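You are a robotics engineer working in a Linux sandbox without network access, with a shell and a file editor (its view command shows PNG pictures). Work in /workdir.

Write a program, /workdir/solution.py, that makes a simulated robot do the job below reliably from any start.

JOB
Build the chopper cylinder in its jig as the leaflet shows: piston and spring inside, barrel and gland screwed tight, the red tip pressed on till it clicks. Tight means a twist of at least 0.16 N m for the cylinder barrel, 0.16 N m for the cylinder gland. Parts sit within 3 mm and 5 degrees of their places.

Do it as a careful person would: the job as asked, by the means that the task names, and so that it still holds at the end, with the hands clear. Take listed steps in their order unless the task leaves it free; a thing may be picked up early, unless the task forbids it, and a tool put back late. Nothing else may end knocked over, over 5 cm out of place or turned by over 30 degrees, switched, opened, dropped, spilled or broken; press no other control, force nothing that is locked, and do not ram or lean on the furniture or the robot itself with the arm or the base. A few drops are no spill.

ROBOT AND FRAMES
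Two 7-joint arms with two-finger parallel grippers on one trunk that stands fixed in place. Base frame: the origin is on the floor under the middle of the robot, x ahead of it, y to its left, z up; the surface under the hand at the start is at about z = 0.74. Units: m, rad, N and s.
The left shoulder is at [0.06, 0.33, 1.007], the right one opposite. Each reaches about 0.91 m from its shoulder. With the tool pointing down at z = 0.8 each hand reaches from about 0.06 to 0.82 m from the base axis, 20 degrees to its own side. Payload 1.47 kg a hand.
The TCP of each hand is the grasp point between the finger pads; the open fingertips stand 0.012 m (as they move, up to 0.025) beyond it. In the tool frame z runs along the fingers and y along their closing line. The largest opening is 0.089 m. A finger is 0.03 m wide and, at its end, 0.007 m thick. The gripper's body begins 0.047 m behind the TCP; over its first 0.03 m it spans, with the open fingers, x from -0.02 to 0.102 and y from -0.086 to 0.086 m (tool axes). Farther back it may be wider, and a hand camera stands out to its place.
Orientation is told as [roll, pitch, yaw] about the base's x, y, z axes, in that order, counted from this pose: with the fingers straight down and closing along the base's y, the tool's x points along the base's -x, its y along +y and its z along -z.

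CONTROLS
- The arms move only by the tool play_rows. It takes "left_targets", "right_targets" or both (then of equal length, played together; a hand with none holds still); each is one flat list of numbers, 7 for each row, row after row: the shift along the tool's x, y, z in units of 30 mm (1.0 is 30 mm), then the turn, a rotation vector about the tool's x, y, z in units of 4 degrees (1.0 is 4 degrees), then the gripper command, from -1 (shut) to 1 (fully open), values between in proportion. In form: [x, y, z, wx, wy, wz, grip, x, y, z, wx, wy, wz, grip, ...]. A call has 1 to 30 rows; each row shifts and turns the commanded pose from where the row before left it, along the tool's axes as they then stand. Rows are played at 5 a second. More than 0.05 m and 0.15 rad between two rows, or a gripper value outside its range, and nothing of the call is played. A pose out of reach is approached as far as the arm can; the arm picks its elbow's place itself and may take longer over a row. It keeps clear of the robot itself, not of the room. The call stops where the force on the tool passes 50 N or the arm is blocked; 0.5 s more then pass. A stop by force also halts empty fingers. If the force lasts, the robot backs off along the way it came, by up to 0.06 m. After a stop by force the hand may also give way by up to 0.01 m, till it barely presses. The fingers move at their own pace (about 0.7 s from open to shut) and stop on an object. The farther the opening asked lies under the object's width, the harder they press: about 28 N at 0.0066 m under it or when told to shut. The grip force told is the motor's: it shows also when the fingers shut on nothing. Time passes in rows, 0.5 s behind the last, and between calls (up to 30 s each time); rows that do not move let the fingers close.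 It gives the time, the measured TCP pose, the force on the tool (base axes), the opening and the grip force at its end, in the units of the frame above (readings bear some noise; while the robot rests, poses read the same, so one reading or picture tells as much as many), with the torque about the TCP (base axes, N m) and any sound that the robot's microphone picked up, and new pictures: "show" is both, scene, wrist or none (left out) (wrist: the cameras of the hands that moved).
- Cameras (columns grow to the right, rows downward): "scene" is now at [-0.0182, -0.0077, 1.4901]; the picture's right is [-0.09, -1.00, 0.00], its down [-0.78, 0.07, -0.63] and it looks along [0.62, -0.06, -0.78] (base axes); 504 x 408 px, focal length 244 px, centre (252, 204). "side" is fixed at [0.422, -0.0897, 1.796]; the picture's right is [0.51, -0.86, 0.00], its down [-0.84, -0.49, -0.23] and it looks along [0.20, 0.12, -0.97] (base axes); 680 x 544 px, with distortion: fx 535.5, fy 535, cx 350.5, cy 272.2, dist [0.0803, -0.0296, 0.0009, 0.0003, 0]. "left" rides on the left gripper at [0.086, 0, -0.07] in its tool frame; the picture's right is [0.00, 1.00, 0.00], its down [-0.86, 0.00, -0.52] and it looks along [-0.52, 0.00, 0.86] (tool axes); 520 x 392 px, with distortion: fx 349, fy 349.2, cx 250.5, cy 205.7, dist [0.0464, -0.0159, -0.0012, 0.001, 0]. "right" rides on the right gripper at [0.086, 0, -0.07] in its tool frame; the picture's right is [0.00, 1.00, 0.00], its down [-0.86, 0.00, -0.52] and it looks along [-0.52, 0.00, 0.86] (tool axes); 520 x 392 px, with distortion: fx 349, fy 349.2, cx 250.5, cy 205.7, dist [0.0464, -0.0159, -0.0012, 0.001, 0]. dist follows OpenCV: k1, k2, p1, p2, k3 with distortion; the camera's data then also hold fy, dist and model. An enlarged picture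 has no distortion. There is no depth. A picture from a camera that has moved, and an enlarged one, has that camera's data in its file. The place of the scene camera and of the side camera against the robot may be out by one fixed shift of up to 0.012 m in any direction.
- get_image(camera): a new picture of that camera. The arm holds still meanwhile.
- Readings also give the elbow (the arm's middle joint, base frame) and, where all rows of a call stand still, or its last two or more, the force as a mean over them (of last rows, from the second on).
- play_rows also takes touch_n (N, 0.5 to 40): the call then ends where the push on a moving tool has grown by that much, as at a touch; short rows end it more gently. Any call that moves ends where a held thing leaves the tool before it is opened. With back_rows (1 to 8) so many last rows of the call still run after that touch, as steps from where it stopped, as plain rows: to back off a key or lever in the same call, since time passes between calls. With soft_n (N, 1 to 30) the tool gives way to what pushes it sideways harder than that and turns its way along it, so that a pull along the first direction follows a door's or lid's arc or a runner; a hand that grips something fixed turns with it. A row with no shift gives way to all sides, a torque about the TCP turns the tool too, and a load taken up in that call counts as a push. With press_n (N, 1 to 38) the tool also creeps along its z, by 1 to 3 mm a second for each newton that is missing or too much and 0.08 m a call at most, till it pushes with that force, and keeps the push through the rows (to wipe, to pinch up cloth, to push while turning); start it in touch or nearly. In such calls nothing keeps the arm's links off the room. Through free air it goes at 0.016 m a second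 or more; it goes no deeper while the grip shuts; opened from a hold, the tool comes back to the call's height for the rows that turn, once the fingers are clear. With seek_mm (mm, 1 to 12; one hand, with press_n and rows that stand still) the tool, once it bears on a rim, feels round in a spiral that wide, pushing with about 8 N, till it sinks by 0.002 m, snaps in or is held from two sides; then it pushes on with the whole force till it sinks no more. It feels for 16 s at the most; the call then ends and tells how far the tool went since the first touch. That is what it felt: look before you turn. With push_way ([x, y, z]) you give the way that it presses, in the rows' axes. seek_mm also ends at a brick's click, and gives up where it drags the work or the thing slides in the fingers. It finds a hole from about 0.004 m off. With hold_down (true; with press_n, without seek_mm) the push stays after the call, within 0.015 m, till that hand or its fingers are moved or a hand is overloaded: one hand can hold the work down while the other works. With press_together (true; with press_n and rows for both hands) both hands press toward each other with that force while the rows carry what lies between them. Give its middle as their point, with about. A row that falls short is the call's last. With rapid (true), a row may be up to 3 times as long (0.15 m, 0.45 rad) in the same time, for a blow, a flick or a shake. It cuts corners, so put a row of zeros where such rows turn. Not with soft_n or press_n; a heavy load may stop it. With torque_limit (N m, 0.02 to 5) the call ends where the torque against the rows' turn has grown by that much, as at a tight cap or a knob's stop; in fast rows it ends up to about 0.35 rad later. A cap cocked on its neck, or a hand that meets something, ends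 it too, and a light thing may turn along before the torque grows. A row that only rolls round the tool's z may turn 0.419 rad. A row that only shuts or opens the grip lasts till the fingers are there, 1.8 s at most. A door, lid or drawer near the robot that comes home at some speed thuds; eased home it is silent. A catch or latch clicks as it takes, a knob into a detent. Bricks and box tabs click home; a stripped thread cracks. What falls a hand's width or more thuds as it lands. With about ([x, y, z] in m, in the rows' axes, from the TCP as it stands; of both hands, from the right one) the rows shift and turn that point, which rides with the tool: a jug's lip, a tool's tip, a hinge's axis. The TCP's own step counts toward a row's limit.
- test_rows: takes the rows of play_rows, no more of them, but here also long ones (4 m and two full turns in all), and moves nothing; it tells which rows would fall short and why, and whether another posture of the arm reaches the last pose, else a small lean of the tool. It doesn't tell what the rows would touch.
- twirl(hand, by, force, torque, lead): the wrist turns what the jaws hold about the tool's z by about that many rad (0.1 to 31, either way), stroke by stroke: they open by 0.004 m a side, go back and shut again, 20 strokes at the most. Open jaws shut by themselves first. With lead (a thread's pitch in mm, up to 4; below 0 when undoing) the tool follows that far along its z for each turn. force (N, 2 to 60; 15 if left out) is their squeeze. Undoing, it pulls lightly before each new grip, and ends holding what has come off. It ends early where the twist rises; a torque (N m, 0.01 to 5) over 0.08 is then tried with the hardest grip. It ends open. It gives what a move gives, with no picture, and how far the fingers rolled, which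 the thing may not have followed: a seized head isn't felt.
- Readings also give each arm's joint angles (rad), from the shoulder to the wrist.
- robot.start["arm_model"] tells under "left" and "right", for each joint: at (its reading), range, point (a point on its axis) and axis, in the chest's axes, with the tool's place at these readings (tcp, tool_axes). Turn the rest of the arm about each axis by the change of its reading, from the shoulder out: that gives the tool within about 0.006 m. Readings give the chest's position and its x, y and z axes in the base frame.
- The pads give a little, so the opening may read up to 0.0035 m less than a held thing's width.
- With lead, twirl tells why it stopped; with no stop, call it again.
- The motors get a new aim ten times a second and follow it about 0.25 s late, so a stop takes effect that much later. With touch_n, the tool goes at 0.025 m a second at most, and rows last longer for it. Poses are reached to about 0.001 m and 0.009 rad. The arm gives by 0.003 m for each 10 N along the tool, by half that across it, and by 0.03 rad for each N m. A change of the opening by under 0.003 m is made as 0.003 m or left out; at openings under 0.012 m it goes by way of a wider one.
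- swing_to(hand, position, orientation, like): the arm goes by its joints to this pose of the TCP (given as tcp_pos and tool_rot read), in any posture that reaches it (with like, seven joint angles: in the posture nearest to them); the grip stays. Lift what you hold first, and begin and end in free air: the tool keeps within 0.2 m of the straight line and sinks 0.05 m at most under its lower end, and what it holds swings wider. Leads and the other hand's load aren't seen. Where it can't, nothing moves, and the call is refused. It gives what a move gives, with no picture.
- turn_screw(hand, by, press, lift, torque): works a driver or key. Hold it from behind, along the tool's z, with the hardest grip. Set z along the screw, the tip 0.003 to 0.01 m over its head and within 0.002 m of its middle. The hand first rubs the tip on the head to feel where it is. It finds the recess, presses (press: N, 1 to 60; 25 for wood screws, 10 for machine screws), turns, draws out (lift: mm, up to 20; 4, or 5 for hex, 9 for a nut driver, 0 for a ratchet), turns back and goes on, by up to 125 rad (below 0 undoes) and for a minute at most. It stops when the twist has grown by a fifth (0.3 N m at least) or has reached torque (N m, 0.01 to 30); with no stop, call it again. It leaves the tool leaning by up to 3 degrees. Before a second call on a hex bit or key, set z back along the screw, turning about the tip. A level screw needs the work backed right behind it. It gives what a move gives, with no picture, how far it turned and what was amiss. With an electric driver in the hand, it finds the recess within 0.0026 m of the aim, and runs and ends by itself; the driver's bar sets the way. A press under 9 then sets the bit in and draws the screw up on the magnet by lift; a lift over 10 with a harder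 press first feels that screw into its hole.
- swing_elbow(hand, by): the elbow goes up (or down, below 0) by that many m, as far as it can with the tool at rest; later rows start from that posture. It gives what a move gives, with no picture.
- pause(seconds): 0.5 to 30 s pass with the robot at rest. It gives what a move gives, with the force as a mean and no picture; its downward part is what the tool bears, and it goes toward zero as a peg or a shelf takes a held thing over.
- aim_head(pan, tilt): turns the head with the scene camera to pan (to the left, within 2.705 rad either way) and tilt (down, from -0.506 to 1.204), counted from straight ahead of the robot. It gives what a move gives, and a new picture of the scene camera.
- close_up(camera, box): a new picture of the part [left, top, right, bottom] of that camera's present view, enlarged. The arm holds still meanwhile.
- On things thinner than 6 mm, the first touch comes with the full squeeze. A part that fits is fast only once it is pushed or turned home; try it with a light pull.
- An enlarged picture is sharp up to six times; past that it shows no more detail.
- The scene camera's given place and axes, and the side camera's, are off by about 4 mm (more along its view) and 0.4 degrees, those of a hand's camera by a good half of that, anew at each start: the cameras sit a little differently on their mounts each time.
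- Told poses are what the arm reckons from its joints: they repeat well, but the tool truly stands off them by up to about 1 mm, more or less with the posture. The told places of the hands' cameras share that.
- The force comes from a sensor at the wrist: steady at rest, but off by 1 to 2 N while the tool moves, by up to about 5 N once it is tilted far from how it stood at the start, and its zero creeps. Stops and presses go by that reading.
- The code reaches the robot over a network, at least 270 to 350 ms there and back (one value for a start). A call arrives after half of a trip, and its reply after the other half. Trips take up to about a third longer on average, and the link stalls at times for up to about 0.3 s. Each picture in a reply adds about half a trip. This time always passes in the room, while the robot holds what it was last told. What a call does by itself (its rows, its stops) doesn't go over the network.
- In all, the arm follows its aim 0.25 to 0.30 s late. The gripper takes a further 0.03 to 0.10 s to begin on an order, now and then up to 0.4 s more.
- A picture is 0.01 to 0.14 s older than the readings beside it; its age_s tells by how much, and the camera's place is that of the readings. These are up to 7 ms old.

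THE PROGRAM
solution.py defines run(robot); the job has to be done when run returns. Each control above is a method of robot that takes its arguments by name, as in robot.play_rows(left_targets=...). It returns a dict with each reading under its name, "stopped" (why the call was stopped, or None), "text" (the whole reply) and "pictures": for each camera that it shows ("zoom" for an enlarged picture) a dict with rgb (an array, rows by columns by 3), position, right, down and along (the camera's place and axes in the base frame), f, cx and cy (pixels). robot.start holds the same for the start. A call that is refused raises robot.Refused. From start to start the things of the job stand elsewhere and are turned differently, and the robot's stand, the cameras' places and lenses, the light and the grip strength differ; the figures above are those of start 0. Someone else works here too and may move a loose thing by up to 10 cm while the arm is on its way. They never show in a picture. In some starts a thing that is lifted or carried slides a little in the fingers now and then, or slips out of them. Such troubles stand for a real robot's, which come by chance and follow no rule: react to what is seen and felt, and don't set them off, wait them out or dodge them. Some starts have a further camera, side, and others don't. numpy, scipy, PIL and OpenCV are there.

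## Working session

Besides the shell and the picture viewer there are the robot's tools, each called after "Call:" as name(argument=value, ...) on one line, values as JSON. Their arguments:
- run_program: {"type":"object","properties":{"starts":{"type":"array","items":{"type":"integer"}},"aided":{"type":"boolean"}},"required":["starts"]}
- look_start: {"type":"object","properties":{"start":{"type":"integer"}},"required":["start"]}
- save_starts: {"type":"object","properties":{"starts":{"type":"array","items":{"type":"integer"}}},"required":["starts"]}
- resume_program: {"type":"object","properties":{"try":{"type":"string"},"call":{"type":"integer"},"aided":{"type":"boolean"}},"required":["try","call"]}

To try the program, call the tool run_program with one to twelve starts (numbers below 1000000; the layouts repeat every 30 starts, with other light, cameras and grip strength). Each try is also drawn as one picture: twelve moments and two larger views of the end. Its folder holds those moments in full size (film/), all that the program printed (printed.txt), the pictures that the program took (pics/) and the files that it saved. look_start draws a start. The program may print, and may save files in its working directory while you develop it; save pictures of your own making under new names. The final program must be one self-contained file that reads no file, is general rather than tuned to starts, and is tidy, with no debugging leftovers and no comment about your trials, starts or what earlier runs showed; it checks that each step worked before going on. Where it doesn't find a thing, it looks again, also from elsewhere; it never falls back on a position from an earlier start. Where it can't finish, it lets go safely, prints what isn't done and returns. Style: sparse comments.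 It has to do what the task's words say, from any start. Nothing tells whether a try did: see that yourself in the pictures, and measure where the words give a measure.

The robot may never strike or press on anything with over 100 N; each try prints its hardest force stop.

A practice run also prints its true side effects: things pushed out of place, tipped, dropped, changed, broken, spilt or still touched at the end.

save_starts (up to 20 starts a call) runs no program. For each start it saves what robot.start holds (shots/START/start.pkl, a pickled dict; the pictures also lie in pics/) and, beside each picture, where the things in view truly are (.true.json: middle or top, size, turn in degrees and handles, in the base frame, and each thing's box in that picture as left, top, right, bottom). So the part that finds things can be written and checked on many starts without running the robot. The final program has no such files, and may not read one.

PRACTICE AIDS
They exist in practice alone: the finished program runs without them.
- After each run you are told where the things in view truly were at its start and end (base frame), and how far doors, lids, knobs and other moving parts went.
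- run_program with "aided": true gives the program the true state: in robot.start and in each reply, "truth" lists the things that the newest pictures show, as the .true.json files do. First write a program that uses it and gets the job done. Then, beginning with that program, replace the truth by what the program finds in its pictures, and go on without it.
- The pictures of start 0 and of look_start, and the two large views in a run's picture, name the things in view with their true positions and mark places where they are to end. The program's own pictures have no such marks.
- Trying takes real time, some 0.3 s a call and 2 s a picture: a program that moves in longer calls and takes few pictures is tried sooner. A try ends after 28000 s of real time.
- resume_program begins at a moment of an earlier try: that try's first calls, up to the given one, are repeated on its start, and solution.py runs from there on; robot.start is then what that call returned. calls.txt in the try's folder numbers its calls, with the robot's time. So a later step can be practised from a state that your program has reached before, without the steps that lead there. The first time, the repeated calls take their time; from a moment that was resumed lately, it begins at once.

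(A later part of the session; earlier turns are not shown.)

Call:
run_program(starts=[13,0,1,7,10,18,21,25], aided=true)

```text
start 13: the program ran to its end; ended at 882 s after 397 calls; force stops 0; side effects: chopper foot tipped; chopper foot was pushed out of place; picture: runs/033_start13/film.png
truly, at the start (base frame, m): piston with rod middle [0.626, 0.163, 0.792], turned 122.0 degrees; return spring middle [0.708, -0.109, 0.758], turned -52.0 degrees; cylinder barrel middle [0.771, 0.024, 0.76], turned 39.0 degrees; cylinder gland middle [0.495, -0.267, 0.753], turned -128.0 degrees; rod tip middle [0.552, 0.076, 0.749], turned 72.0 degrees; cylinder foot middle [0.623, 0.0, 0.768], turned -90.0 degrees
truly, at the end (base frame, m): piston with rod middle [0.663, -0.103, 0.764], turned -64.0 degrees; return spring middle [0.681, -0.093, 0.766], turned -71.0 degrees; cylinder barrel middle [0.69, -0.089, 0.77], turned 125.0 degrees; cylinder gland middle [0.653, -0.108, 0.763], turned 93.0 degrees; rod tip middle [0.552, 0.076, 0.749], turned 72.0 degrees
Trying again: harness dropped the barrel by the wall.
Trying again: harness dropped the piston by the jig.
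Trying again: harness dropped the spring by the wall.
Trying again: the gland slipped out of the fingers.
Trying again: harness dropped the gland by the jig.
Trying again: the gland slipped out of the fingers.
Trying again: the gland is not where it should be turned.
Trying again: the gland is not where it should be turned.
Trying again: the gland is not where it should be turned.
Trying again: the gland is not where it should be turned.
Stopped: the gland is not where it should be turned. Not done: gland, tip.

start 0: the program ran to its end; ended at 867 s after 365 calls; force stops 0; side effects: none; picture: runs/033_start0/film.png
truly, at the start (base frame, m): piston with rod middle [0.643, 0.183, 0.792], turned 67.0 degrees; return spring middle [0.579, -0.18, 0.758], turned 35.0 degrees; cylinder barrel middle [0.494, 0.024, 0.76], turned -179.0 degrees; cylinder gland middle [0.667, -0.228, 0.753], turned -167.0 degrees; rod tip middle [0.572, -0.119, 0.749], turned 23.0 degrees; cylinder foot middle [0.624, 0.05, 0.768], turned -90.0 degrees
truly, at the end (base frame, m): piston with rod middle [0.631, 0.049, 0.836], turned -170.0 degrees; return spring middle [0.631, 0.049, 0.816], turned -59.0 degrees; cylinder barrel middle [0.63, 0.05, 0.809], turned -64.0 degrees; cylinder gland middle [0.63, 0.05, 0.849], turned -154.0 degrees; rod tip middle [0.631, 0.049, 0.887], turned -105.0 degrees
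Trying again: harness dropped the barrel by the wall.
Trying again: harness dropped the piston by the wall.
Trying again: harness dropped the spring by the wall.
Trying again: harness dropped the tip by the wall.
The cylinder is built.

start 1: the program ran to its end; ended at 994 s after 455 calls; force stops 0; side effects: none; picture: runs/033_start1/film.png
truly, at the start (base frame, m): piston with rod middle [0.54, 0.318, 0.792], turned -147.0 degrees; return spring middle [0.522, 0.096, 0.758], turned -89.0 degrees; cylinder barrel middle [0.721, 0.212, 0.76], turned -52.0 degrees; cylinder gland middle [0.724, -0.06, 0.753], turned 8.0 degrees; rod tip middle [0.613, -0.089, 0.749], turned -11.0 degrees; cylinder foot middle [0.623, 0.1, 0.768], turned -90.0 degrees
truly, at the end (base frame, m): piston with rod middle [0.63, 0.099, 0.836], turned 45.0 degrees; return spring middle [0.631, 0.1, 0.816], turned 62.0 degrees; cylinder barrel middle [0.63, 0.1, 0.809], turned -145.0 degrees; cylinder gland middle [0.63, 0.1, 0.849], turned 56.0 degrees; rod tip middle [0.63, 0.1, 0.887], turned 135.0 degrees
Trying again: harness dropped the barrel by the jig.
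Trying again: the piston slipped out of the fingers.
Trying again: the piston slipped out of the fingers.
Trying again: harness dropped the piston by the wall.
Trying again: harness dropped the spring by the wall.
Trying again: the spring slipped out of the fingers.
Trying again: the spring slipped out of the fingers.
Trying again: harness dropped the gland by the wall.
Trying again: harness dropped the tip by the jig.
The cylinder is built.

start 7: the program ran to its end; ended at 902 s after 401 calls; force stops 0; side effects: none; picture: runs/033_start7/film.png
truly, at the start (base frame, m): piston with rod middle [0.654, 0.331, 0.792], turned 171.0 degrees; return spring middle [0.673, 0.218, 0.758], turned -173.0 degrees; cylinder barrel middle [0.582, 0.095, 0.76], turned 59.0 degrees; cylinder gland middle [0.708, -0.186, 0.753], turned 172.0 degrees; rod tip middle [0.719, -0.029, 0.749], turned -180.0 degrees; cylinder foot middle [0.674, 0.1, 0.768], turned -90.0 degrees
truly, at the end (base frame, m): piston with rod middle [0.68, 0.099, 0.836], turned -176.0 degrees; return spring middle [0.679, 0.099, 0.816], turned 178.0 degrees; cylinder barrel middle [0.68, 0.1, 0.809], turned 26.0 degrees; cylinder gland middle [0.68, 0.1, 0.849], turned -179.0 degrees; rod tip middle [0.68, 0.099, 0.887], turned -119.0 degrees
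Trying again: harness dropped the barrel by the wall.
Trying again: harness dropped the piston by the jig.
Trying again: the piston can't be pinned down.
The cylinder is built.

start 10: the program ran to its end; ended at 911 s after 385 calls; force stops 0; side effects: none; picture: runs/033_start10/film.png
truly, at the start (base frame, m): piston with rod middle [0.783, 0.104, 0.792], turned -10.0 degrees; return spring middle [0.577, -0.177, 0.758], turned -51.0 degrees; cylinder barrel middle [0.43, 0.157, 0.76], turned -159.0 degrees; cylinder gland middle [0.759, -0.193, 0.753], turned 146.0 degrees; rod tip middle [0.54, -0.104, 0.749], turned 175.0 degrees; cylinder foot middle [0.624, 0.05, 0.768], turned -90.0 degrees
truly, at the end (base frame, m): piston with rod middle [0.631, 0.05, 0.836], turned -44.0 degrees; return spring middle [0.632, 0.049, 0.816], turned -16.0 degrees; cylinder barrel middle [0.63, 0.05, 0.809], turned 50.0 degrees; cylinder gland middle [0.63, 0.05, 0.849], turned 151.0 degrees; rod tip middle [0.631, 0.05, 0.887], turned 106.0 degrees
Trying again: harness dropped the barrel by the wall.
Trying again: harness dropped the piston by the wall.
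Trying again: harness dropped the spring by the jig.
Trying again: harness dropped the tip by the wall.
Trying again: harness dropped the gland by the wall.
The cylinder is built.

start 18: the program ran to its end; ended at 865 s after 374 calls; force stops 0; side effects: none; picture: runs/033_start18/film.png
truly, at the start (base frame, m): piston with rod middle [0.46, 0.177, 0.792], turned 32.0 degrees; return spring middle [0.463, -0.163, 0.758], turned 142.0 degrees; cylinder barrel middle [0.781, -0.035, 0.76], turned -8.0 degrees; cylinder gland middle [0.438, -0.097, 0.753], turned -151.0 degrees; rod tip middle [0.746, -0.148, 0.749], turned 149.0 degrees; cylinder foot middle [0.623, -0.05, 0.768], turned -90.0 degrees
truly, at the end (base frame, m): piston with rod middle [0.63, -0.05, 0.836], turned -124.0 degrees; return spring middle [0.63, -0.048, 0.816], turned 61.0 degrees; cylinder barrel middle [0.63, -0.05, 0.809], turned -17.0 degrees; cylinder gland middle [0.63, -0.05, 0.849], turned -148.0 degrees; rod tip middle [0.63, -0.05, 0.887], turned 105.0 degrees
Trying again: harness dropped the barrel by the wall.
Trying again: harness dropped the piston by the wall.
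Trying again: harness dropped the spring by the wall.
Trying again: harness dropped the tip by the jig.
Trying again: harness dropped the gland by the wall.
The cylinder is built.

start 21: the program ran to its end; ended at 1500 s after 648 calls; force stops 0; side effects: none; picture: runs/033_start21/film.png
truly, at the start (base frame, m): piston with rod middle [0.635, 0.271, 0.792], turned -57.0 degrees; return spring middle [0.747, -0.16, 0.758], turned 133.0 degrees; cylinder barrel middle [0.576, 0.165, 0.76], turned -176.0 degrees; cylinder gland middle [0.63, -0.039, 0.753], turned 136.0 degrees; rod tip middle [0.522, -0.24, 0.749], turned -150.0 degrees; cylinder foot middle [0.723, -0.05, 0.768], turned -90.0 degrees
truly, at the end (base frame, m): piston with rod middle [0.73, -0.05, 0.836], turned -70.0 degrees; return spring middle [0.728, -0.05, 0.816], turned -89.0 degrees; cylinder barrel middle [0.73, -0.05, 0.809], turned 102.0 degrees; cylinder gland middle [0.73, -0.05, 0.849], turned -56.0 degrees; rod tip middle [0.733, -0.049, 0.892], turned 172.0 degrees
Trying again: the barrel slipped out of the fingers.
Trying again: the barrel slipped out of the fingers.
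Trying again: harness dropped the barrel by the jig.
Trying again: the barrel does not take the thread.
Trying again: harness dropped the piston by the jig.
Trying again: harness dropped the spring by the jig.
Trying again: harness dropped the gland by the jig.
Trying again: harness dropped the tip by the wall.
Trying again: the tip has not clicked home.
Trying again: the tip has not clicked home.
Trying again: the tip has not clicked home.
Trying again: the tip has not clicked home.
Trying again: the tip has not clicked home.
Trying again: the tip has not clicked home.
Stopped: the tip has not clicked home. Not done: tip.

start 25: the program ran to its end; ended at 893 s after 380 calls; force stops 0; side effects: none; picture: runs/033_start25/film.png
truly, at the start (base frame, m): piston with rod middle [0.633, 0.088, 0.792], turned -68.0 degrees; return spring middle [0.413, 0.026, 0.758], turned 28.0 degrees; cylinder barrel middle [0.479, -0.152, 0.76], turned 132.0 degrees; cylinder gland middle [0.689, -0.236, 0.753], turned -87.0 degrees; rod tip middle [0.57, -0.233, 0.749], turned 27.0 degrees; cylinder foot middle [0.623, -0.05, 0.768], turned -90.0 degrees
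truly, at the end (base frame, m): piston with rod middle [0.631, -0.05, 0.836], turned -55.0 degrees; return spring middle [0.629, -0.051, 0.816], turned -151.0 degrees; cylinder barrel middle [0.63, -0.05, 0.809], turned -146.0 degrees; cylinder gland middle [0.63, -0.05, 0.849], turned -105.0 degrees; rod tip middle [0.631, -0.05, 0.887], turned 95.0 degrees
Trying again: harness dropped the barrel by the jig.
Trying again: harness dropped the piston by the wall.
Trying again: harness dropped the spring by the jig.
Trying again: harness dropped the gland by the wall.
Trying again: harness dropped the tip by the jig.
The cylinder is built.
```

```bash
cd /workdir; n=$(grep -n "> pick gland" runs/033_start13/log.txt | head -1 | cut -d: -f1); tail -n +$n runs/033_start13/log.txt | cut -c1-230 | head -210
```

```text
> pick gland
> choose_grip gland
< choose_grip gland (1.1s) right yaw 225.0 lean -0.0 q [ 0.15  0.    0.    2.27  0.    0.87 -0.64]
      [251] 557.1 swing l n=0  p=[0.248, 0.5485, 0.9979] F=[0.0, 0.2, -0.4] Tz=0.01 w=0.0445 
      [252] 559.3 swing r n=0  p=[0.4958, -0.2639, 0.8903] F=[1.0, -0.4, -0.3] Tz=-0.01 w=0.0524 
> look right gland
      [253] picture right look right gland
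< look right gland (0.1s) True true [0.495, -0.267, 0.753] tilt 0 yaw -128.0 err_mm [ 0.5  1.4 -0.2] axis [0. 0. 1.]
      [254] 561.0 play_ r n=1  p=[0.4953, -0.2644, 0.8906] F=[0.1, -0.2, -0.2] Tz=0.0 w=0.0585 
      [255] 565.5 play_ r n=4 {'touch_n': 5} p=[0.4955, -0.2652, 0.7993] F=[0.2, -0.1, 0.0] Tz=0.0 w=0.0585 
> measure right gland
      [256] picture right measure right gland
< measure right gland (0.2s) True true [0.495, -0.267, 0.753] tilt 0 yaw -128.0 err_mm [ 0.4  0.9 -0.2] axis [0. 0. 1.]
      [257] 568.0 play_ r n=1 {'touch_n': 5} p=[0.4959, -0.2664, 0.7706] F=[0.4, 0.0, 0.0] Tz=0.0 w=0.0585 
      [258] 569.7 play_ r n=1  p=[0.4959, -0.2663, 0.7708] F=[0.2, 0.0, -0.1] Tz=0.0 w=0.0437 
      [259] 571.6 play_ r n=4  p=[0.4949, -0.2658, 0.8907] F=[0.2, 0.0, -0.3] Tz=0.0 w=0.0157 heard: thud | stopped in row 4 (right hand): the held thing left the tool; the commanded pose is now the measured one
      [260] 573.0 play_ r n=1  p=[0.4948, -0.2656, 0.8907] F=[0.2, -0.2, -0.2] Tz=0.0 w=0.058 
! pick: the gland slipped out of the fingers
> let_go 
      [261] 574.2 play_ r n=1  p=[0.4948, -0.2656, 0.8907] F=[0.4, 0.0, -0.2] Tz=0.0 w=0.0661 
      [262] 577.0 play_ r n=2 {'touch_n': 8} p=[0.4945, -0.2655, 0.9406] F=[0.3, 0.0, -0.3] Tz=-0.01 w=0.0661 
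> in_place gland
      [263] 579.0 swing r n=0  p=[0.6205, -0.0048, 0.953] F=[0.2, 0.0, -0.2] Tz=0.0 w=0.0661 
      [264] picture right in_place gland
  shares gland {'barrel': 0.3, 'piston': 0.46, 'spring': 0.56, 'gland': 0.44, 'tip': 0.0}
< in_place gland (0.1s) False
> pick gland
> inspect gland
      [265] 582.0 swing r n=0  p=[0.4681, -0.2735, 0.8926] F=[0.4, 0.3, -0.1] Tz=0.0 w=0.0661 
> look right gland
      [266] picture right look right gland
< look right gland (0.0s) False true [0.581, -0.293, 0.753] tilt 180 yaw -95.0 err_mm [-86.1  27.2  -0.2] axis [0. 0. 1.]
> search gland
> survey 
      [267] 584.7 swing r n=0  p=[0.2477, -0.5486, 0.9979] F=[0.3, 0.1, -0.3] Tz=-0.01 w=0.0661 
      [269] picture scene survey 
      [270] picture scene survey 
      [271] picture scene survey 
      [272] picture scene survey 
< survey  (0.8s) ['gland', 'tip'][0.6304 0.0006 0.784 ][ 0. -1.  0.]
    tip true [0.552, 0.076, 0.749] tilt 0 yaw 72.0 err_mm [-1.9  1.3  0. ] axis [0. 0. 1.]
    barrel true [0.63, 0.0, 0.809] tilt 0 yaw 27.0 err_mm [0.4 0.6 0. ] axis [0. 0. 1.]
    piston true [0.63, 0.0, 0.836] tilt 0 yaw -129.0 err_mm [0.4 0.6 0. ] axis [0. 0. 1.]
    spring true [0.63, 0.001, 0.816] tilt 0 yaw -93.0 err_mm [ 0.4 -0.4  0. ] axis [0. 0. 1.]
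    gland true [0.581, -0.293, 0.753] tilt 180 yaw -95.0 err_mm [-3.2 -0.8 -0.3] axis [-0. -0. -1.]
      [273] 591.5 swing r n=0  p=[0.5508, -0.287, 0.8922] F=[0.3, -0.2, 0.0] Tz=0.0 w=0.0661 
> look right gland
      [274] picture right look right gland
< look right gland (0.1s) True true [0.581, -0.293, 0.753] tilt 180 yaw -95.0 err_mm [ 1.2 -0.2 -0.3] axis [-0. -0. -1.]
> measure right gland
      [275] picture right measure right gland
< measure right gland (0.2s) True true [0.581, -0.293, 0.753] tilt 180 yaw -95.0 err_mm [ 0.9 -0.2 -0.3] axis [-0. -0. -1.]
< inspect gland (1.2s) True true [0.581, -0.293, 0.753] tilt 180 yaw -95.0 err_mm [ 0.9 -0.2 -0.3] axis [-0. -0. -1.]
> choose_grip gland
< choose_grip gland (0.3s) right yaw 120.0 lean 28.0 q [-0.27  0.63  0.1   1.4   0.31  1.45  0.78]
      [276] 595.7 swing r n=0  p=[0.6167, -0.3537, 0.8916] F=[0.2, 0.0, -0.5] Tz=0.01 w=0.0661 
> look right gland
      [277] picture right look right gland
< look right gland (0.3s) True true [0.581, -0.293, 0.753] tilt 180 yaw -95.0 err_mm [ 0.9 -0.2 -0.3] axis [-0. -0. -1.]
      [278] 597.6 play_ r n=1  p=[0.6167, -0.3538, 0.8916] F=[0.1, 0.0, -0.4] Tz=-0.01 w=0.0588 
      [279] 602.2 play_ r n=4 {'touch_n': 5} p=[0.5944, -0.3144, 0.8063] F=[0.6, 0.1, -0.4] Tz=0.04 w=0.0588 
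> measure right gland
      [280] picture right measure right gland
< measure right gland (0.2s) True true [0.581, -0.293, 0.753] tilt 180 yaw -95.0 err_mm [ 0.9 -0.2 -0.3] axis [-0. -0. -1.]
      [281] 605.2 play_ r n=2 {'touch_n': 5} p=[0.5861, -0.2989, 0.7709] F=[0.2, -0.2, -0.4] Tz=-0.01 w=0.0588 
      [282] 607.2 play_ r n=1  p=[0.5856, -0.2992, 0.7704] F=[0.3, 0.1, -0.3] Tz=0.03 w=0.0437 
      [283] 609.0 play_ r n=5  p=[0.5847, -0.299, 0.8909] F=[0.4, 0.0, -1.4] Tz=0.01 w=0.0437 
      [284] 613.4 swing r n=0  p=[0.6499, -0.11, 0.9175] F=[0.3, -0.2, -0.9] Tz=-0.01 w=0.0423 
      [285] 618.9 play_ r n=4 {'touch_n': 5} p=[0.6307, -0.0909, 0.8012] F=[0.4, 0.1, -0.9] Tz=0.01 w=0.0423 
HARNESS drops gland jig
      [286] 620.1 play_ r n=1  p=[0.6308, -0.091, 0.8015] F=[0.4, 0.2, -0.1] Tz=0.02 w=0.0588 
> let_go 
      [287] 621.3 play_ r n=1  p=[0.6307, -0.091, 0.8014] F=[0.4, 0.1, -0.2] Tz=0.01 w=0.0669 
      [288] 627.7 play_ r n=5 {'touch_n': 8} p=[0.6634, -0.1238, 0.9316] F=[0.2, -0.2, -0.2] Tz=-0.01 w=0.0669 
> in_place gland
      [289] 630.0 swing r n=0  p=[0.6209, 0.0029, 0.9538] F=[0.3, -0.1, -0.5] Tz=0.0 w=0.0669 
      [290] picture right in_place gland
  shares gland {'barrel': 0.37, 'piston': 0.24, 'spring': 0.57, 'gland': 0.14, 'tip': 0.0}
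< in_place gland (0.1s) False
> pick gland
> inspect gland
      [291] 631.6 swing r n=0  p=[0.6485, -0.0436, 0.9742] F=[0.4, -0.2, -0.8] Tz=-0.02 w=0.0669 
      [292] 633.6 swing r n=0  p=[0.6577, -0.097, 0.8932] F=[0.6, -0.1, -0.2] Tz=0.0 w=0.0669 
> look right gland
      [293] picture right look right gland
< look right gland (0.2s) True true [0.604, -0.074, 0.754] tilt 174 yaw 94.0 err_mm [-1.1 -4.1  8. ] axis [0.07 1.   0.  ]
      [294] 635.6 swing r n=0  p=[0.6297, -0.0843, 0.8931] F=[0.4, 0.2, -0.5] Tz=0.02 w=0.0669 
> look right gland
      [295] picture right look right gland
< look right gland (0.1s) True true [0.604, -0.074, 0.754] tilt 174 yaw 94.0 err_mm [-2.1 -4.3  8. ] axis [0.03 1.   0.  ]
> measure right gland
      [296] picture right measure right gland
< measure right gland (0.2s) True true [0.604, -0.074, 0.754] tilt 174 yaw 94.0 err_mm [-1.1 -4.1  8. ] axis [0.03 1.   0.  ]
< inspect gland (0.6s) True true [0.604, -0.074, 0.754] tilt 174 yaw 94.0 err_mm [-1.1 -4.1  8. ] axis [0.03 1.   0.  ]
> choose_grip gland
< choose_grip gland (0.5s) None
> make_room gland
> drag gland
> choose_grip gland
< choose_grip gland (0.5s) left yaw 268.0 lean 18.0 q [0.52 0.6  0.11 1.49 0.26 0.89 2.  ]
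      [297] 642.1 swing r n=0  p=[0.6, -0.1711, 0.8965] F=[0.3, 0.0, -0.9] Tz=0.01 w=0.0669 
> look right gland
      [298] picture right look right gland
< look right gland (0.2s) True true [0.604, -0.074, 0.754] tilt 174 yaw 94.0 err_mm [-1.1 -4.1  8. ] axis [0.03 1.   0.  ]
      [299] 643.9 play_ r n=1  p=[0.5999, -0.1709, 0.8953] F=[0.2, 0.1, -0.7] Tz=0.01 w=0.0888 
      [300] 651.3 play_ r n=5 {'touch_n': 5} p=[0.6023, -0.0887, 0.7771] F=[0.1, 0.0, -0.7] Tz=-0.01 w=0.0888 
      [301] 653.2 play_ r n=1  p=[0.6027, -0.0885, 0.7774] F=[-0.1, -0.1, -0.5] Tz=0.01 w=0.0431 
      [302] 657.0 play_ r n=15 {'touch_n': 5} p=[0.5729, -0.1405, 0.7772] F=[1.0, 1.0, 2.3] Tz=0.03 w=0.0431 
      [303] 658.4 play_ r n=1  p=[0.5721, -0.1401, 0.7759] F=[0.1, -0.1, -0.4] Tz=0.0 w=0.0885 
      [304] 660.2 play_ r n=5  p=[0.5691, -0.2237, 0.8962] F=[0.2, -0.2, -0.6] Tz=0.01 w=0.0885 
> inspect gland
      [305] 661.7 swing r n=0  p=[0.5731, -0.1834, 0.8849] F=[0.2, -0.2, -0.4] Tz=-0.01 w=0.0885 
> look right gland
      [306] picture right look right gland
< look right gland (0.2s) True true [0.572, -0.125, 0.753] tilt 180 yaw 97.0 err_mm [ 0.6  1.3 -0.3] axis [-0. -0. -1.]
> measure right gland
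      [307] picture right measure right gland
< measure right gland (0.2s) True true [0.572, -0.125, 0.753] tilt 180 yaw 97.0 err_mm [ 0.8  1.1 -0.3] axis [-0. -0. -1.]
< inspect gland (0.4s) True true [0.572, -0.125, 0.753] tilt 180 yaw 97.0 err_mm [ 0.8  1.1 -0.3] axis [-0. -0. -1.]
> choose_grip gland
< choose_grip gland (0.4s) right yaw 150.0 lean 28.0 q [0.11 0.9  0.1  0.93 0.24 1.69 0.7 ]
      [308] 667.2 swing r n=0  p=[0.6341, -0.1593, 0.8905] F=[0.1, -0.1, -1.0] Tz=0.0 w=0.0885 
> look right gland
      [309] picture right look right gland
< look right gland (0.3s) True true [0.572, -0.125, 0.753] tilt 180 yaw 97.0 err_mm [ 0.8  1.1 -0.3] axis [-0. -0. -1.]
      [310] 669.3 play_ r n=1  p=[0.6343, -0.1593, 0.891] F=[0.2, -0.2, -0.7] Tz=-0.02 w=0.0585 
      [311] 674.1 play_ r n=4 {'touch_n': 5} p=[0.5934, -0.1365, 0.8066] F=[-0.2, -0.2, -0.9] Tz=0.0 w=0.0585 
> measure right gland
      [312] picture right measure right gland
< measure right gland (0.4s) True true [0.572, -0.125, 0.753] tilt 180 yaw 97.0 err_mm [ 0.8  1.1 -0.3] axis [-0. -0. -1.]
      [313] 677.3 play_ r n=2 {'touch_n': 5} p=[0.5784, -0.1273, 0.7709] F=[0.2, 0.0, -0.3] Tz=0.0 w=0.0585 
      [314] 679.0 play_ r n=1  p=[0.5788, -0.1266, 0.7714] F=[0.3, 0.2, -0.5] Tz=0.0 w=0.0437 
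      [315] 680.6 play_ r n=4  p=[0.5786, -0.1278, 0.8896] F=[-0.1, 0.1, -1.0] Tz=0.0 w=0.0 stopped in row 4 (right hand): the held thing left the tool; the commanded pose is now the measured one
      [316] 682.0 play_ r n=1  p=[0.579, -0.1275, 0.89] F=[0.4, 0.0, -0.6] Tz=0.01 w=0.058 
! pick: the gland slipped out of the fingers
> let_go 
      [317] 683.6 play_ r n=1  p=[0.579, -0.1275, 0.89] F=[0.2, 0.0, -0.7] Tz=0.0 w=0.0661 
      [318] 686.4 play_ r n=2 {'touch_n': 8} p=[0.5989, -0.1399, 0.9327] F=[0.2, -0.1, -0.6] Tz=0.0 w=0.0661 
> in_place gland
      [319] 688.7 swing r n=0  p=[0.6305, -0.0, 0.9541] F=[0.2, -0.4, -0.3] Tz=0.0 w=0.0661 
      [320] picture right in_place gland
  shares gland {'barrel': 0.31, 'piston': 0.35, 'spring': 0.61, 'gland': 0.26, 'tip': 0.0}
< in_place gland (0.1s) False
> pick gland
> inspect gland
      [321] 692.1 swing r n=0  p=[0.5522, -0.1348, 0.8923] F=[0.3, -0.1, -0.3] Tz=0.0 w=0.0661 
> look right gland
      [322] picture right look right gland
< look right gland (0.1s) True true [0.548, -0.184, 0.753] tilt 0 yaw -140.0 err_mm [ 1.2  0.7 -0.2] axis [0. 0. 1.]
      [323] 694.0 swing r n=0  p=[0.5213, -0.1832, 0.8917] F=[0.4, -0.1, -0.1] Tz=0.0 w=0.0661 
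> look right gland
      [324] picture right look right gland
< look right gland (0.1s) True true [0.548, -0.184, 0.753] tilt 0 yaw -140.0 err_mm [ 1.1  1.  -0.2] axis [0. 0. 1.]
> measure right gland
      [325] picture right measure right gland
< measure right gland (0.2s) True true [0.548, -0.184, 0.753] tilt 0 yaw -140.0 err_mm [ 1.   0.8 -0.2] axis [0. 0. 1.]
< inspect gland (0.5s) True true [0.548, -0.184, 0.753] tilt 0 yaw -140.0 err_mm [ 1.   0.8 -0.2] axis [0. 0. 1.]
> choose_grip gland
< choose_grip gland (1.1s) right yaw 180.0 lean -7.0 q [ 0.32  0.1  -0.    2.19 -0.05  0.74  0.35]
      [326] 697.4 swing r n=0  p=[0.5324, -0.183, 0.8918] F=[0.3, -0.2, 0.0] Tz=0.0 w=0.0661 
> look right gland
      [327] picture right look right gland
< look right gland (0.1s) True true [0.548, -0.184, 0.753] tilt 0 yaw -140.0 err_mm [ 1.   0.8 -0.2] axis [0. 0. 1.]
      [328] 699.2 play_ r n=1  p=[0.5328, -0.1827, 0.8919] F=[0.5, 0.1, -0.2] Tz=-0.01 w=0.058 
      [329] 703.6 play_ r n=4 {'touch_n': 5} p=[0.5437, -0.1839, 0.8013] F=[0.3, 0.2, 0.1] Tz=-0.01 w=0.058 
> measure right gland
      [330] picture right measure right gland
< measure right gland (0.2s) True true [0.548, -0.184, 0.753] tilt 0 yaw -140.0 err_mm [ 0.9  0.3 -0.2] axis [0. 0. 1.]
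      [331] 706.2 play_ r n=1 {'touch_n': 5} p=[0.5475, -0.1839, 0.7729] F=[0.4, -0.2, 0.1] Tz=-0.01 w=0.058 
      [332] 708.2 play_ r n=1  p=[0.5475, -0.184, 0.7731] F=[0.2, -0.2, 0.1] Tz=0.0 w=0.0431 
      [333] 709.8 play_ r n=4  p=[0.5472, -0.1834, 0.8916] F=[0.5, -0.1, -1.4] Tz=-0.01 w=0.0431 
> insert right
      [334] 711.4 swing r n=0  p=[0.6084, -0.0922, 0.9738] F=[0.1, 0.0, -0.8] Tz=0.0 w=0.0431 
      [335] 713.7 swing r n=0  p=[0.6292, 0.0001, 0.9512] F=[0.4, -0.1, -0.9] Tz=0.0 w=0.0431 
      [336] 714.9 play_ r n=1 {'touch_n': 5} p=[0.6293, -0.001, 0.9417] F=[0.5, -0.1, -0.9] Tz=0.0 w=0.0431 
      [337] 717.4 play_ r n=5 {'touch_n': 3} p=[0.6286, 0.0002, 0.9318] F=[0.3, 0.0, -0.7] Tz=-0.01 w=0.0431 
      [338] 719.0 play_ r n=4 {'touch_n': 3} p=[0.6294, 0.0001, 0.9249] F=[0.5, -0.2, -0.8] Tz=0.0 w=0.0431 
      [339] 725.4 play_ r n=30 {'touch_n': 3} p=[0.6286, -0.0011, 0.8743] F=[1.5, -0.7, -0.2] Tz=-0.03 w=0.0431 stopped in row 28 (right hand): the force on the tool changed by as much as was asked; the commanded pose now lies on 
      [340] 726.6 play_ r n=1  p=[0.6275, 0.0001, 0.8743] F=[0.3, 0.1, 0.0] Tz=-0.01 w=0.0585 
      [341] 729.2 play_ r n=9  p=[0.6297, -0.0003, 0.9522] F=[0.5, -0.1, -0.5] Tz=-0.01 w=0.0585 
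< insert right (0.1s) True
> screw gland
> choose_sweep gland
< choose_sweep gland (0.5s) right [-142.  150.    0.] q [ 0.53  0.72  0.    1.1   0.    1.33 -0.13]
      [342] 731.0 swing r n=0  p=[0.6308, -0.0002, 0.9389] F=[0.5, 0.0, -0.1] Tz=-0.01 w=0.0585 
      [343] 732.0 play_ r n=1  p=[0.6306, 0.0009, 0.9396] F=[0.3, 0.0, -0.3] Tz=-0.01 w=0.0585 
      [344] 735.6 play_ r n=3 {'touch_n': 5} p=[0.6303, 0.0001, 0.8699] F=[0.4, 0.0, 0.1] Tz=-0.01 w=0.0585 
      [345] 737.3 play_ r n=1  p=[0.6299, -0.0003, 0.8696] F=[0.4, 0.2, -0.1] Tz=0.0 w=0.0437 
      [346] 744.1 play_ r n=20 {'torque_limit': 0.1} p=[0.6302, 0.0003, 0.8694] F=[-0.3, -2.7, 0.0] Tz=0.03 w=0.0437 
      [347] 745.5 play_ r n=1  p=[0.6311, 0.0008, 0.87] F=[0.3, 0.0, -0.2] Tz=-0.01 w=0.0588 
      [348] 750.4 play_ r n=20  p=[0.6298, 0.0015, 0.8693] F=[0.7, -0.1, 0.2] Tz=-0.01 w=0.0588 
      [349] 752.3 play_ r n=1  p=[0.6305, 0.0004, 0.8692] F=[2.1, -1.7, 0.1] Tz=0.02 w=0.0437 
      [350] 757.1 play_ r n=20 {'torque_limit': 0.1} p=[0.6303, 0.0006, 0.8693] F=[0.9, -2.4, -0.2] Tz=-0.02 w=0.0437 
      [351] 758.3 play_ r n=1  p=[0.6295, 0.0011, 0.8691] F=[0.3, -0.1, -0.2] Tz=-0.01 w=0.0588 
      [352] 763.2 play_ r n=20  p=[0.6313, 0.0001, 0.8694] F=[0.4, -0.1, 0.0] Tz=-0.01 w=0.0588 
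      [353] 765.1 play_ r n=1  p=[0.6312, 0.0003, 0.8694] F=[0.3, -0.2, 0.0] Tz=-0.02 w=0.0437 
      [354] 772.8 play_ r n=20 {'torque_limit': 0.1} p=[0.6295, -0.0006, 0.869] F=[-0.6, -2.8, 0.7] Tz=0.01 w=0.0437 
      [355] 774.0 play_ r n=1  p=[0.6298, 0.001, 0.8692] F=[0.3, -0.2, 0.0] Tz=-0.02 w=0.0588 
      [356] 778.8 play_ r n=20  p=[0.6306, 0.0005, 0.8692] F=[0.2, -0.1, 0.1] Tz=-0.02 w=0.0588 
      [357] 780.7 play_ r n=1  p=[0.6307, 0.0003, 0.8692] F=[0.1, -0.4, 0.1] Tz=-0.02 w=0.0437 
      [358] 787.5 play_ r n=20 {'torque_limit': 0.1} p=[0.6296, -0.0002, 0.869] F=[-0.2, -1.0, 0.1] Tz=0.03 w=0.0437 
      [359] 788.7 play_ r n=1  p=[0.6298, 0.0005, 0.8692] F=[0.4, -0.1, 0.1] Tz=0.0 w=0.0588 
      [360] 793.5 play_ r n=20  p=[0.6309, 0.0003, 0.8694] F=[0.3, -0.4, 0.1] Tz=-0.02 w=0.0588 
      [361] 795.5 play_ r n=1  p=[0.631, 0.0003, 0.8694] F=[0.4, -0.2, 0.2] Tz=-0.01 w=0.044 
      [362] 802.3 play_ r n=20 {'torque_limit': 0.1} p=[0.6294, -0.0002, 0.8696] F=[-0.4, -2.8, 0.9] Tz=0.01 w=0.044 
      [363] 803.5 play_ r n=1  p=[0.6298, 0.001, 0.8695] F=[0.3, -0.3, 0.1] Tz=-0.01 w=0.058 
      [364] 808.3 play_ r n=20  p=[0.6312, -0.0004, 0.8688] F=[0.4, 0.0, 0.2] Tz=-0.02 w=0.058 
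      [365] 810.0 play_ r n=1  p=[0.631, 0.0, 0.869] F=[0.2, -0.1, 0.1] Tz=-0.02 w=0.044 
      [366] 814.9 play_ r n=20 {'torque_limit': 0.1} p=[0.63, 0.0007, 0.8693] F=[0.3, -0.1, -0.1] Tz=-0.01 w=0.0 stopped in row 14 (right hand): the held thing left the tool; the commanded pose is now the measured one
      [367] 816.5 play_ r n=1  p=[0.6301, 0.0007, 0.8694] F=[0.3, -0.1, 0.1] Tz=-0.01 w=0.058 
```

View /workdir/runs/033_start13/film.png

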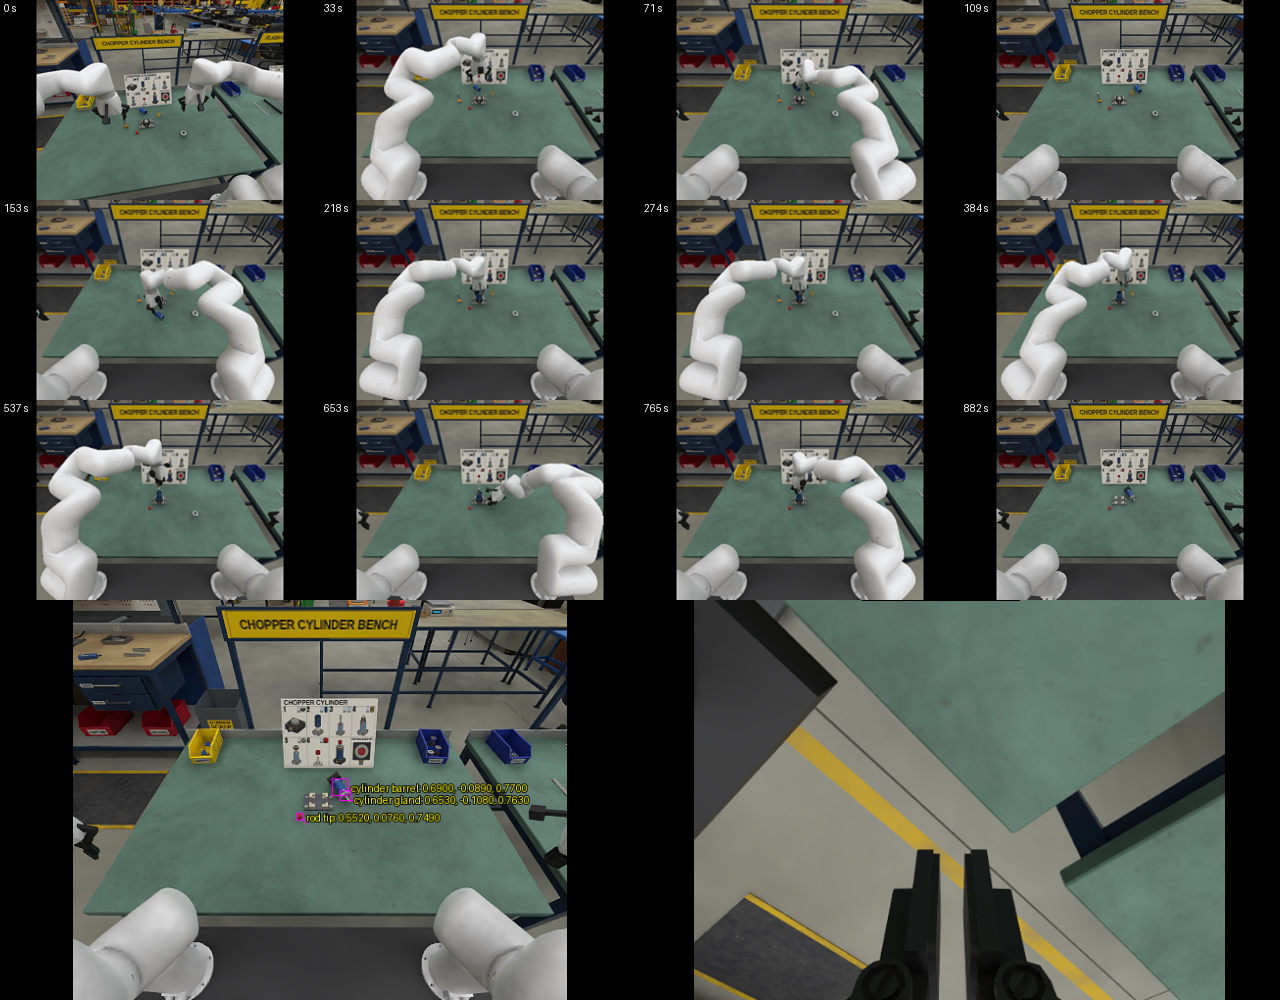

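```bash
cd /workdir; n=$(grep -n "\[366\]" runs/033_start13/log.txt | head -1 | cut -d: -f1); tail -n +$n runs/033_start13/log.txt | cut -c1-260 | head -40; echo; grep -l "left the tool" runs/*/log.txt | wc -l; grep -H "left the tool" runs/*/log.txt | grep torque_limit | cut -c1-250; echo; grep -H "left the tool" runs/*/log.txt | cut -c1-200 | awk '{print}' | tail -70
```

```text
      [366] 814.9 play_ r n=20 {'torque_limit': 0.1} p=[0.63, 0.0007, 0.8693] F=[0.3, -0.1, -0.1] Tz=-0.01 w=0.0 stopped in row 14 (right hand): the held thing left the tool; the commanded pose is now the measured one
      [367] 816.5 play_ r n=1  p=[0.6301, 0.0007, 0.8694] F=[0.3, -0.1, 0.1] Tz=-0.01 w=0.058 
      [368] 820.0 play_ r n=13  p=[0.6303, 0.0004, 0.8689] F=[0.2, -0.1, 0.2] Tz=0.0 w=0.058 
      [369] 821.4 play_ r n=1  p=[0.6303, 0.0003, 0.8689] F=[0.2, -0.3, 0.3] Tz=-0.01 w=0.0 
! screw: the gland is not where it should be turned
> let_go 
      [370] 822.6 play_ r n=1  p=[0.6303, 0.0003, 0.8689] F=[0.1, -0.2, 0.1] Tz=-0.01 w=0.0081 
      [371] 826.2 play_ r n=3 {'touch_n': 8} p=[0.6296, 0.0007, 0.9409] F=[0.2, -0.4, 0.0] Tz=-0.02 w=0.0081 
> screw gland
> choose_sweep gland
< choose_sweep gland (0.5s) right [-120.  150.    0.] q [ 0.53  0.72  0.    1.1   0.    1.33 -0.52]
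      [372] 828.2 swing r n=0  p=[0.63, 0.0009, 0.9393] F=[0.0, -0.2, 0.0] Tz=-0.01 w=0.0081 
      [373] 829.6 play_ r n=1  p=[0.63, 0.0008, 0.9395] F=[0.0, -0.3, 0.2] Tz=-0.01 w=0.058 
      [374] 833.2 play_ r n=3 {'touch_n': 5} p=[0.6305, 0.0002, 0.8698] F=[0.5, -0.7, 0.2] Tz=-0.01 w=0.058 
      [375] 834.6 play_ r n=1  p=[0.6305, 0.0002, 0.8701] F=[0.5, -0.5, 0.3] Tz=0.0 w=0.0 
! screw: the gland is not where it should be turned
> let_go 
      [376] 835.8 play_ r n=1  p=[0.6305, 0.0003, 0.8701] F=[0.3, -0.6, 0.2] Tz=-0.01 w=0.0081 
      [377] 839.4 play_ r n=3 {'touch_n': 8} p=[0.6301, -0.0001, 0.9397] F=[0.1, -0.5, 0.0] Tz=-0.02 w=0.0081 
> screw gland
> choose_sweep gland
< choose_sweep gland (0.6s) right [-97. 150.   0.] q [ 0.53  0.72  0.    1.1   0.    1.33 -0.91]
      [378] 841.4 swing r n=0  p=[0.6306, 0.001, 0.9395] F=[0.2, -0.7, 0.2] Tz=-0.02 w=0.0081 
      [379] 842.8 play_ r n=1  p=[0.6305, 0.0002, 0.9396] F=[0.1, -0.5, 0.3] Tz=-0.02 w=0.058 
      [380] 846.4 play_ r n=3 {'touch_n': 5} p=[0.6304, 0.0006, 0.8698] F=[0.2, -0.2, 0.3] Tz=-0.02 w=0.058 
      [381] 847.8 play_ r n=1  p=[0.6304, 0.0006, 0.8699] F=[0.3, -0.3, 0.3] Tz=-0.02 w=0.0 
! screw: the gland is not where it should be turned
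> let_go 
      [382] 849.0 play_ r n=1  p=[0.6304, 0.0006, 0.8699] F=[0.1, -0.2, 0.4] Tz=-0.02 w=0.0081 
      [383] 852.6 play_ r n=3 {'touch_n': 8} p=[0.6298, 0.0012, 0.9399] F=[0.4, -0.4, 0.0] Tz=-0.03 w=0.0081 
> screw gland
> choose_sweep gland
< choose_sweep gland (0.5s) right [-75. 150.   0.] q [ 0.53  0.72  0.    1.1   0.    1.33 -1.31]
      [384] 854.6 swing r n=0  p=[0.6304, 0.0014, 0.94] F=[0.3, -0.3, 0.2] Tz=-0.01 w=0.0081 
      [385] 856.0 play_ r n=1  p=[0.6303, 0.0013, 0.9397] F=[0.1, -0.4, 0.2] Tz=-0.01 w=0.0588 
      [386] 859.6 play_ r n=3 {'touch_n': 5} p=[0.6298, -0.0, 0.8696] F=[0.5, -0.3, 0.3] Tz=-0.02 w=0.0588 
      [387] 861.0 play_ r n=1  p=[0.6296, -0.0, 0.8695] F=[0.2, -0.3, 0.4] Tz=-0.03 w=0.0 
! screw: the gland is not where it should be turned
> let_go 
      [388] 862.2 play_ r n=1  p=[0.6296, -0.0, 0.8695] F=[0.2, -0.2, 0.5] Tz=-0.03 w=0.0081 

20
runs/033_start13/log.txt:      [366] 814.9 play_ r n=20 {'torque_limit': 0.1} p=[0.63, 0.0007, 0.8693] F=[0.3, -0.1, -0.1] Tz=-0.01 w=0.0 stopped in row 14 (right hand): the held thing left the tool; the commanded pose is now the measured one

runs/015_start21/log.txt:      [45] 82.7 swing r n=0  p=[0.4587, 0.0294, 0.8531] F=[1.2, -1.4, -0.6] Tz=0.02 w=0.0 stopped (right hand): the held thing left the tool; the commanded pose is now the mea
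runs/015_start5/log.txt:      [120] 268.8 play_ l n=4  p=[0.5222, -0.0619, 0.9493] F=[0.4, -0.3, -0.1] Tz=-0.02 w=0.0 stopped in row 4 (left hand): the held thing left the tool; the commanded pose is 
runs/015_start8/log.txt:      [138] 312.6 play_ r n=5  p=[0.7396, -0.1932, 0.9653] F=[0.1, -0.6, 0.4] Tz=0.01 w=0.0 heard: thud | stopped in row 5 (right hand): the held thing left the tool; the comma
runs/015_start8/log.txt:      [139] 313.5 play_ l n=1  p=[0.2481, 0.5484, 0.9975] F=[0.2, -0.3, 0.2] Tz=0.01 w=0.0676 stopped in row 1 (right hand): the held thing left the tool; the commanded pose is
runs/018_start22/log.txt:      [49] 87.2 play_ l n=5  p=[0.541, 0.2081, 0.8776] F=[0.2, 0.1, -0.3] Tz=0.0 w=0.0288 stopped in row 5 (left hand): the held thing left the tool; the commanded pose is now
runs/018_start22/log.txt:      [155] 342.4 play_ l n=5  p=[0.4806, -0.067, 0.9053] F=[0.5, 0.2, -0.2] Tz=-0.02 w=0.0 stopped in row 5 (left hand): the held thing left the tool; the commanded pose is n
runs/020_start8/log.txt:      [167] 378.1 play_ r n=5  p=[0.4834, 0.0852, 0.9651] F=[-0.2, -0.6, 0.2] Tz=-0.01 w=0.0 stopped in row 5 (right hand): the held thing left the tool; the commanded pose is 
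runs/021_start1/log.txt:      [183] 398.0 play_ r n=5  p=[0.4383, 0.291, 0.8892] F=[-0.3, 0.2, 0.1] Tz=-0.01 w=0.0 stopped in row 5 (right hand): the held thing left the tool; the commanded pose is no
runs/021_start1/log.txt:      [280] 610.3 play_ l n=5  p=[0.4028, -0.0221, 0.8918] F=[-0.2, -0.7, 0.2] Tz=0.07 w=0.0 stopped in row 5 (left hand): the held thing left the tool; the commanded pose is n
runs/021_start5/log.txt:      [66] 118.9 play_ l n=5  p=[0.6957, 0.2971, 0.8668] F=[-0.2, -0.1, -0.1] Tz=-0.01 w=0.0 stopped in row 5 (left hand): the held thing left the tool; the commanded pose is n
runs/022_start5/log.txt:      [74] 137.2 play_ l n=5  p=[0.4825, 0.4514, 0.8605] F=[-0.1, 0.3, -0.2] Tz=0.0 w=0.0 stopped in row 4 (left hand): the held thing left the tool; the commanded pose is now 
runs/026_start16/log.txt:      [120] 276.7 swing l n=0  p=[0.5369, 0.0816, 1.0013] F=[0.8, 1.6, -0.4] Tz=0.0 w=0.0 heard: thud | stopped (left hand): the held thing left the tool; the commanded pose i
runs/026_start21/log.txt:      [136] 325.7 play_ l n=5  p=[0.631, 0.2716, 0.9312] F=[0.1, 0.0, -0.4] Tz=-0.02 w=0.0 stopped in row 4 (left hand): the held thing left the tool; the commanded pose is no
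runs/028_start1/log.txt:      [131] 309.6 play_ l n=4  p=[0.5402, 0.3188, 0.9431] F=[0.5, 0.1, -0.7] Tz=0.0 w=0.0 stopped in row 4 (left hand): the held thing left the tool; the commanded pose is now 
runs/028_start13/log.txt:      [42] 74.6 play_ r n=5  p=[0.7678, 0.0219, 0.8677] F=[-0.1, -0.4, 0.0] Tz=0.01 w=0.0 stopped in row 5 (right hand): the held thing left the tool; the commanded pose is no
runs/029_start21/log.txt:      [67] 142.7 play_ r n=4  p=[0.4745, 0.0013, 0.8879] F=[0.3, 0.1, -0.1] Tz=-0.02 w=0.0 stopped in row 4 (right hand): the held thing left the tool; the commanded pose is n
runs/029_start21/log.txt:      [82] 171.8 play_ r n=4  p=[0.5124, -0.0403, 0.8882] F=[-0.1, 0.5, -0.3] Tz=0.0 w=0.0 stopped in row 4 (right hand): the held thing left the tool; the commanded pose is n
runs/029_start24/log.txt:      [108] 263.3 play_ l n=4  p=[0.678, 0.1615, 0.9639] F=[-0.2, 0.0, 0.4] Tz=0.0 w=0.0 stopped in row 4 (left hand): the held thing left the tool; the commanded pose is now 
runs/029_start24/log.txt:      [160] 362.7 play_ l n=4  p=[0.4787, 0.0655, 0.8911] F=[-0.3, 0.4, 0.6] Tz=-0.02 w=0.0 stopped in row 4 (left hand): the held thing left the tool; the commanded pose is n
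runs/031_start13/log.txt:      [64] 115.3 play_ r n=5  p=[0.7569, 0.0013, 0.8657] F=[0.2, -0.3, 0.0] Tz=0.01 w=0.0 stopped in row 5 (right hand): the held thing left the tool; the commanded pose is no
runs/031_start17/log.txt:      [123] 287.7 play_ r n=4  p=[0.5786, 0.122, 0.962] F=[0.3, 0.0, -0.1] Tz=0.01 w=0.0 stopped in row 4 (right hand): the held thing left the tool; the commanded pose is now
runs/031_start8/log.txt:      [252] 573.1 swing r n=0  p=[0.3993, -0.0808, 0.9023] F=[-0.3, -0.7, 0.6] Tz=-0.02 w=0.0 stopped (right hand): the held thing left the tool; the commanded pose is now the 
runs/033_start1/log.txt:      [125] 298.5 play_ l n=5  p=[0.5406, 0.3184, 0.928] F=[0.1, -0.2, -0.5] Tz=-0.01 w=0.0 stopped in row 4 (left hand): the held thing left the tool; the commanded pose is no
runs/033_start1/log.txt:      [141] 322.3 play_ l n=5  p=[0.5398, 0.3187, 0.93] F=[0.1, 0.0, -0.7] Tz=0.01 w=0.0 stopped in row 4 (left hand): the held thing left the tool; the commanded pose is now t
runs/033_start1/log.txt:      [238] 514.9 play_ r n=5  p=[0.5229, 0.2282, 0.8667] F=[-0.1, -0.2, 0.0] Tz=0.0 w=0.0 stopped in row 5 (right hand): the held thing left the tool; the commanded pose is no
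runs/033_start1/log.txt:      [254] 547.5 play_ l n=5  p=[0.6012, 0.3319, 0.8848] F=[-0.1, -0.3, -0.5] Tz=0.0 w=0.0 stopped in row 5 (left hand): the held thing left the tool; the commanded pose is no
runs/033_start13/log.txt:      [259] 571.6 play_ r n=4  p=[0.4949, -0.2658, 0.8907] F=[0.2, 0.0, -0.3] Tz=0.0 w=0.0157 heard: thud | stopped in row 4 (right hand): the held thing left the tool; the co
runs/033_start13/log.txt:      [315] 680.6 play_ r n=4  p=[0.5786, -0.1278, 0.8896] F=[-0.1, 0.1, -1.0] Tz=0.0 w=0.0 stopped in row 4 (right hand): the held thing left the tool; the commanded pose is 
runs/033_start13/log.txt:      [366] 814.9 play_ r n=20 {'torque_limit': 0.1} p=[0.63, 0.0007, 0.8693] F=[0.3, -0.1, -0.1] Tz=-0.01 w=0.0 stopped in row 14 (right hand): the held thing left the tool; 
runs/033_start21/log.txt:      [51] 99.0 play_ l n=4  p=[0.5475, 0.1182, 0.8895] F=[0.3, 0.2, -0.4] Tz=0.0 w=0.0022 stopped in row 4 (left hand): the held thing left the tool; the commanded pose is no
runs/033_start21/log.txt:      [67] 131.0 play_ r n=4  p=[0.5648, 0.1315, 0.8878] F=[0.3, 0.3, -0.2] Tz=-0.03 w=0.0 stopped in row 4 (right hand): the held thing left the tool; the commanded pose is n
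```

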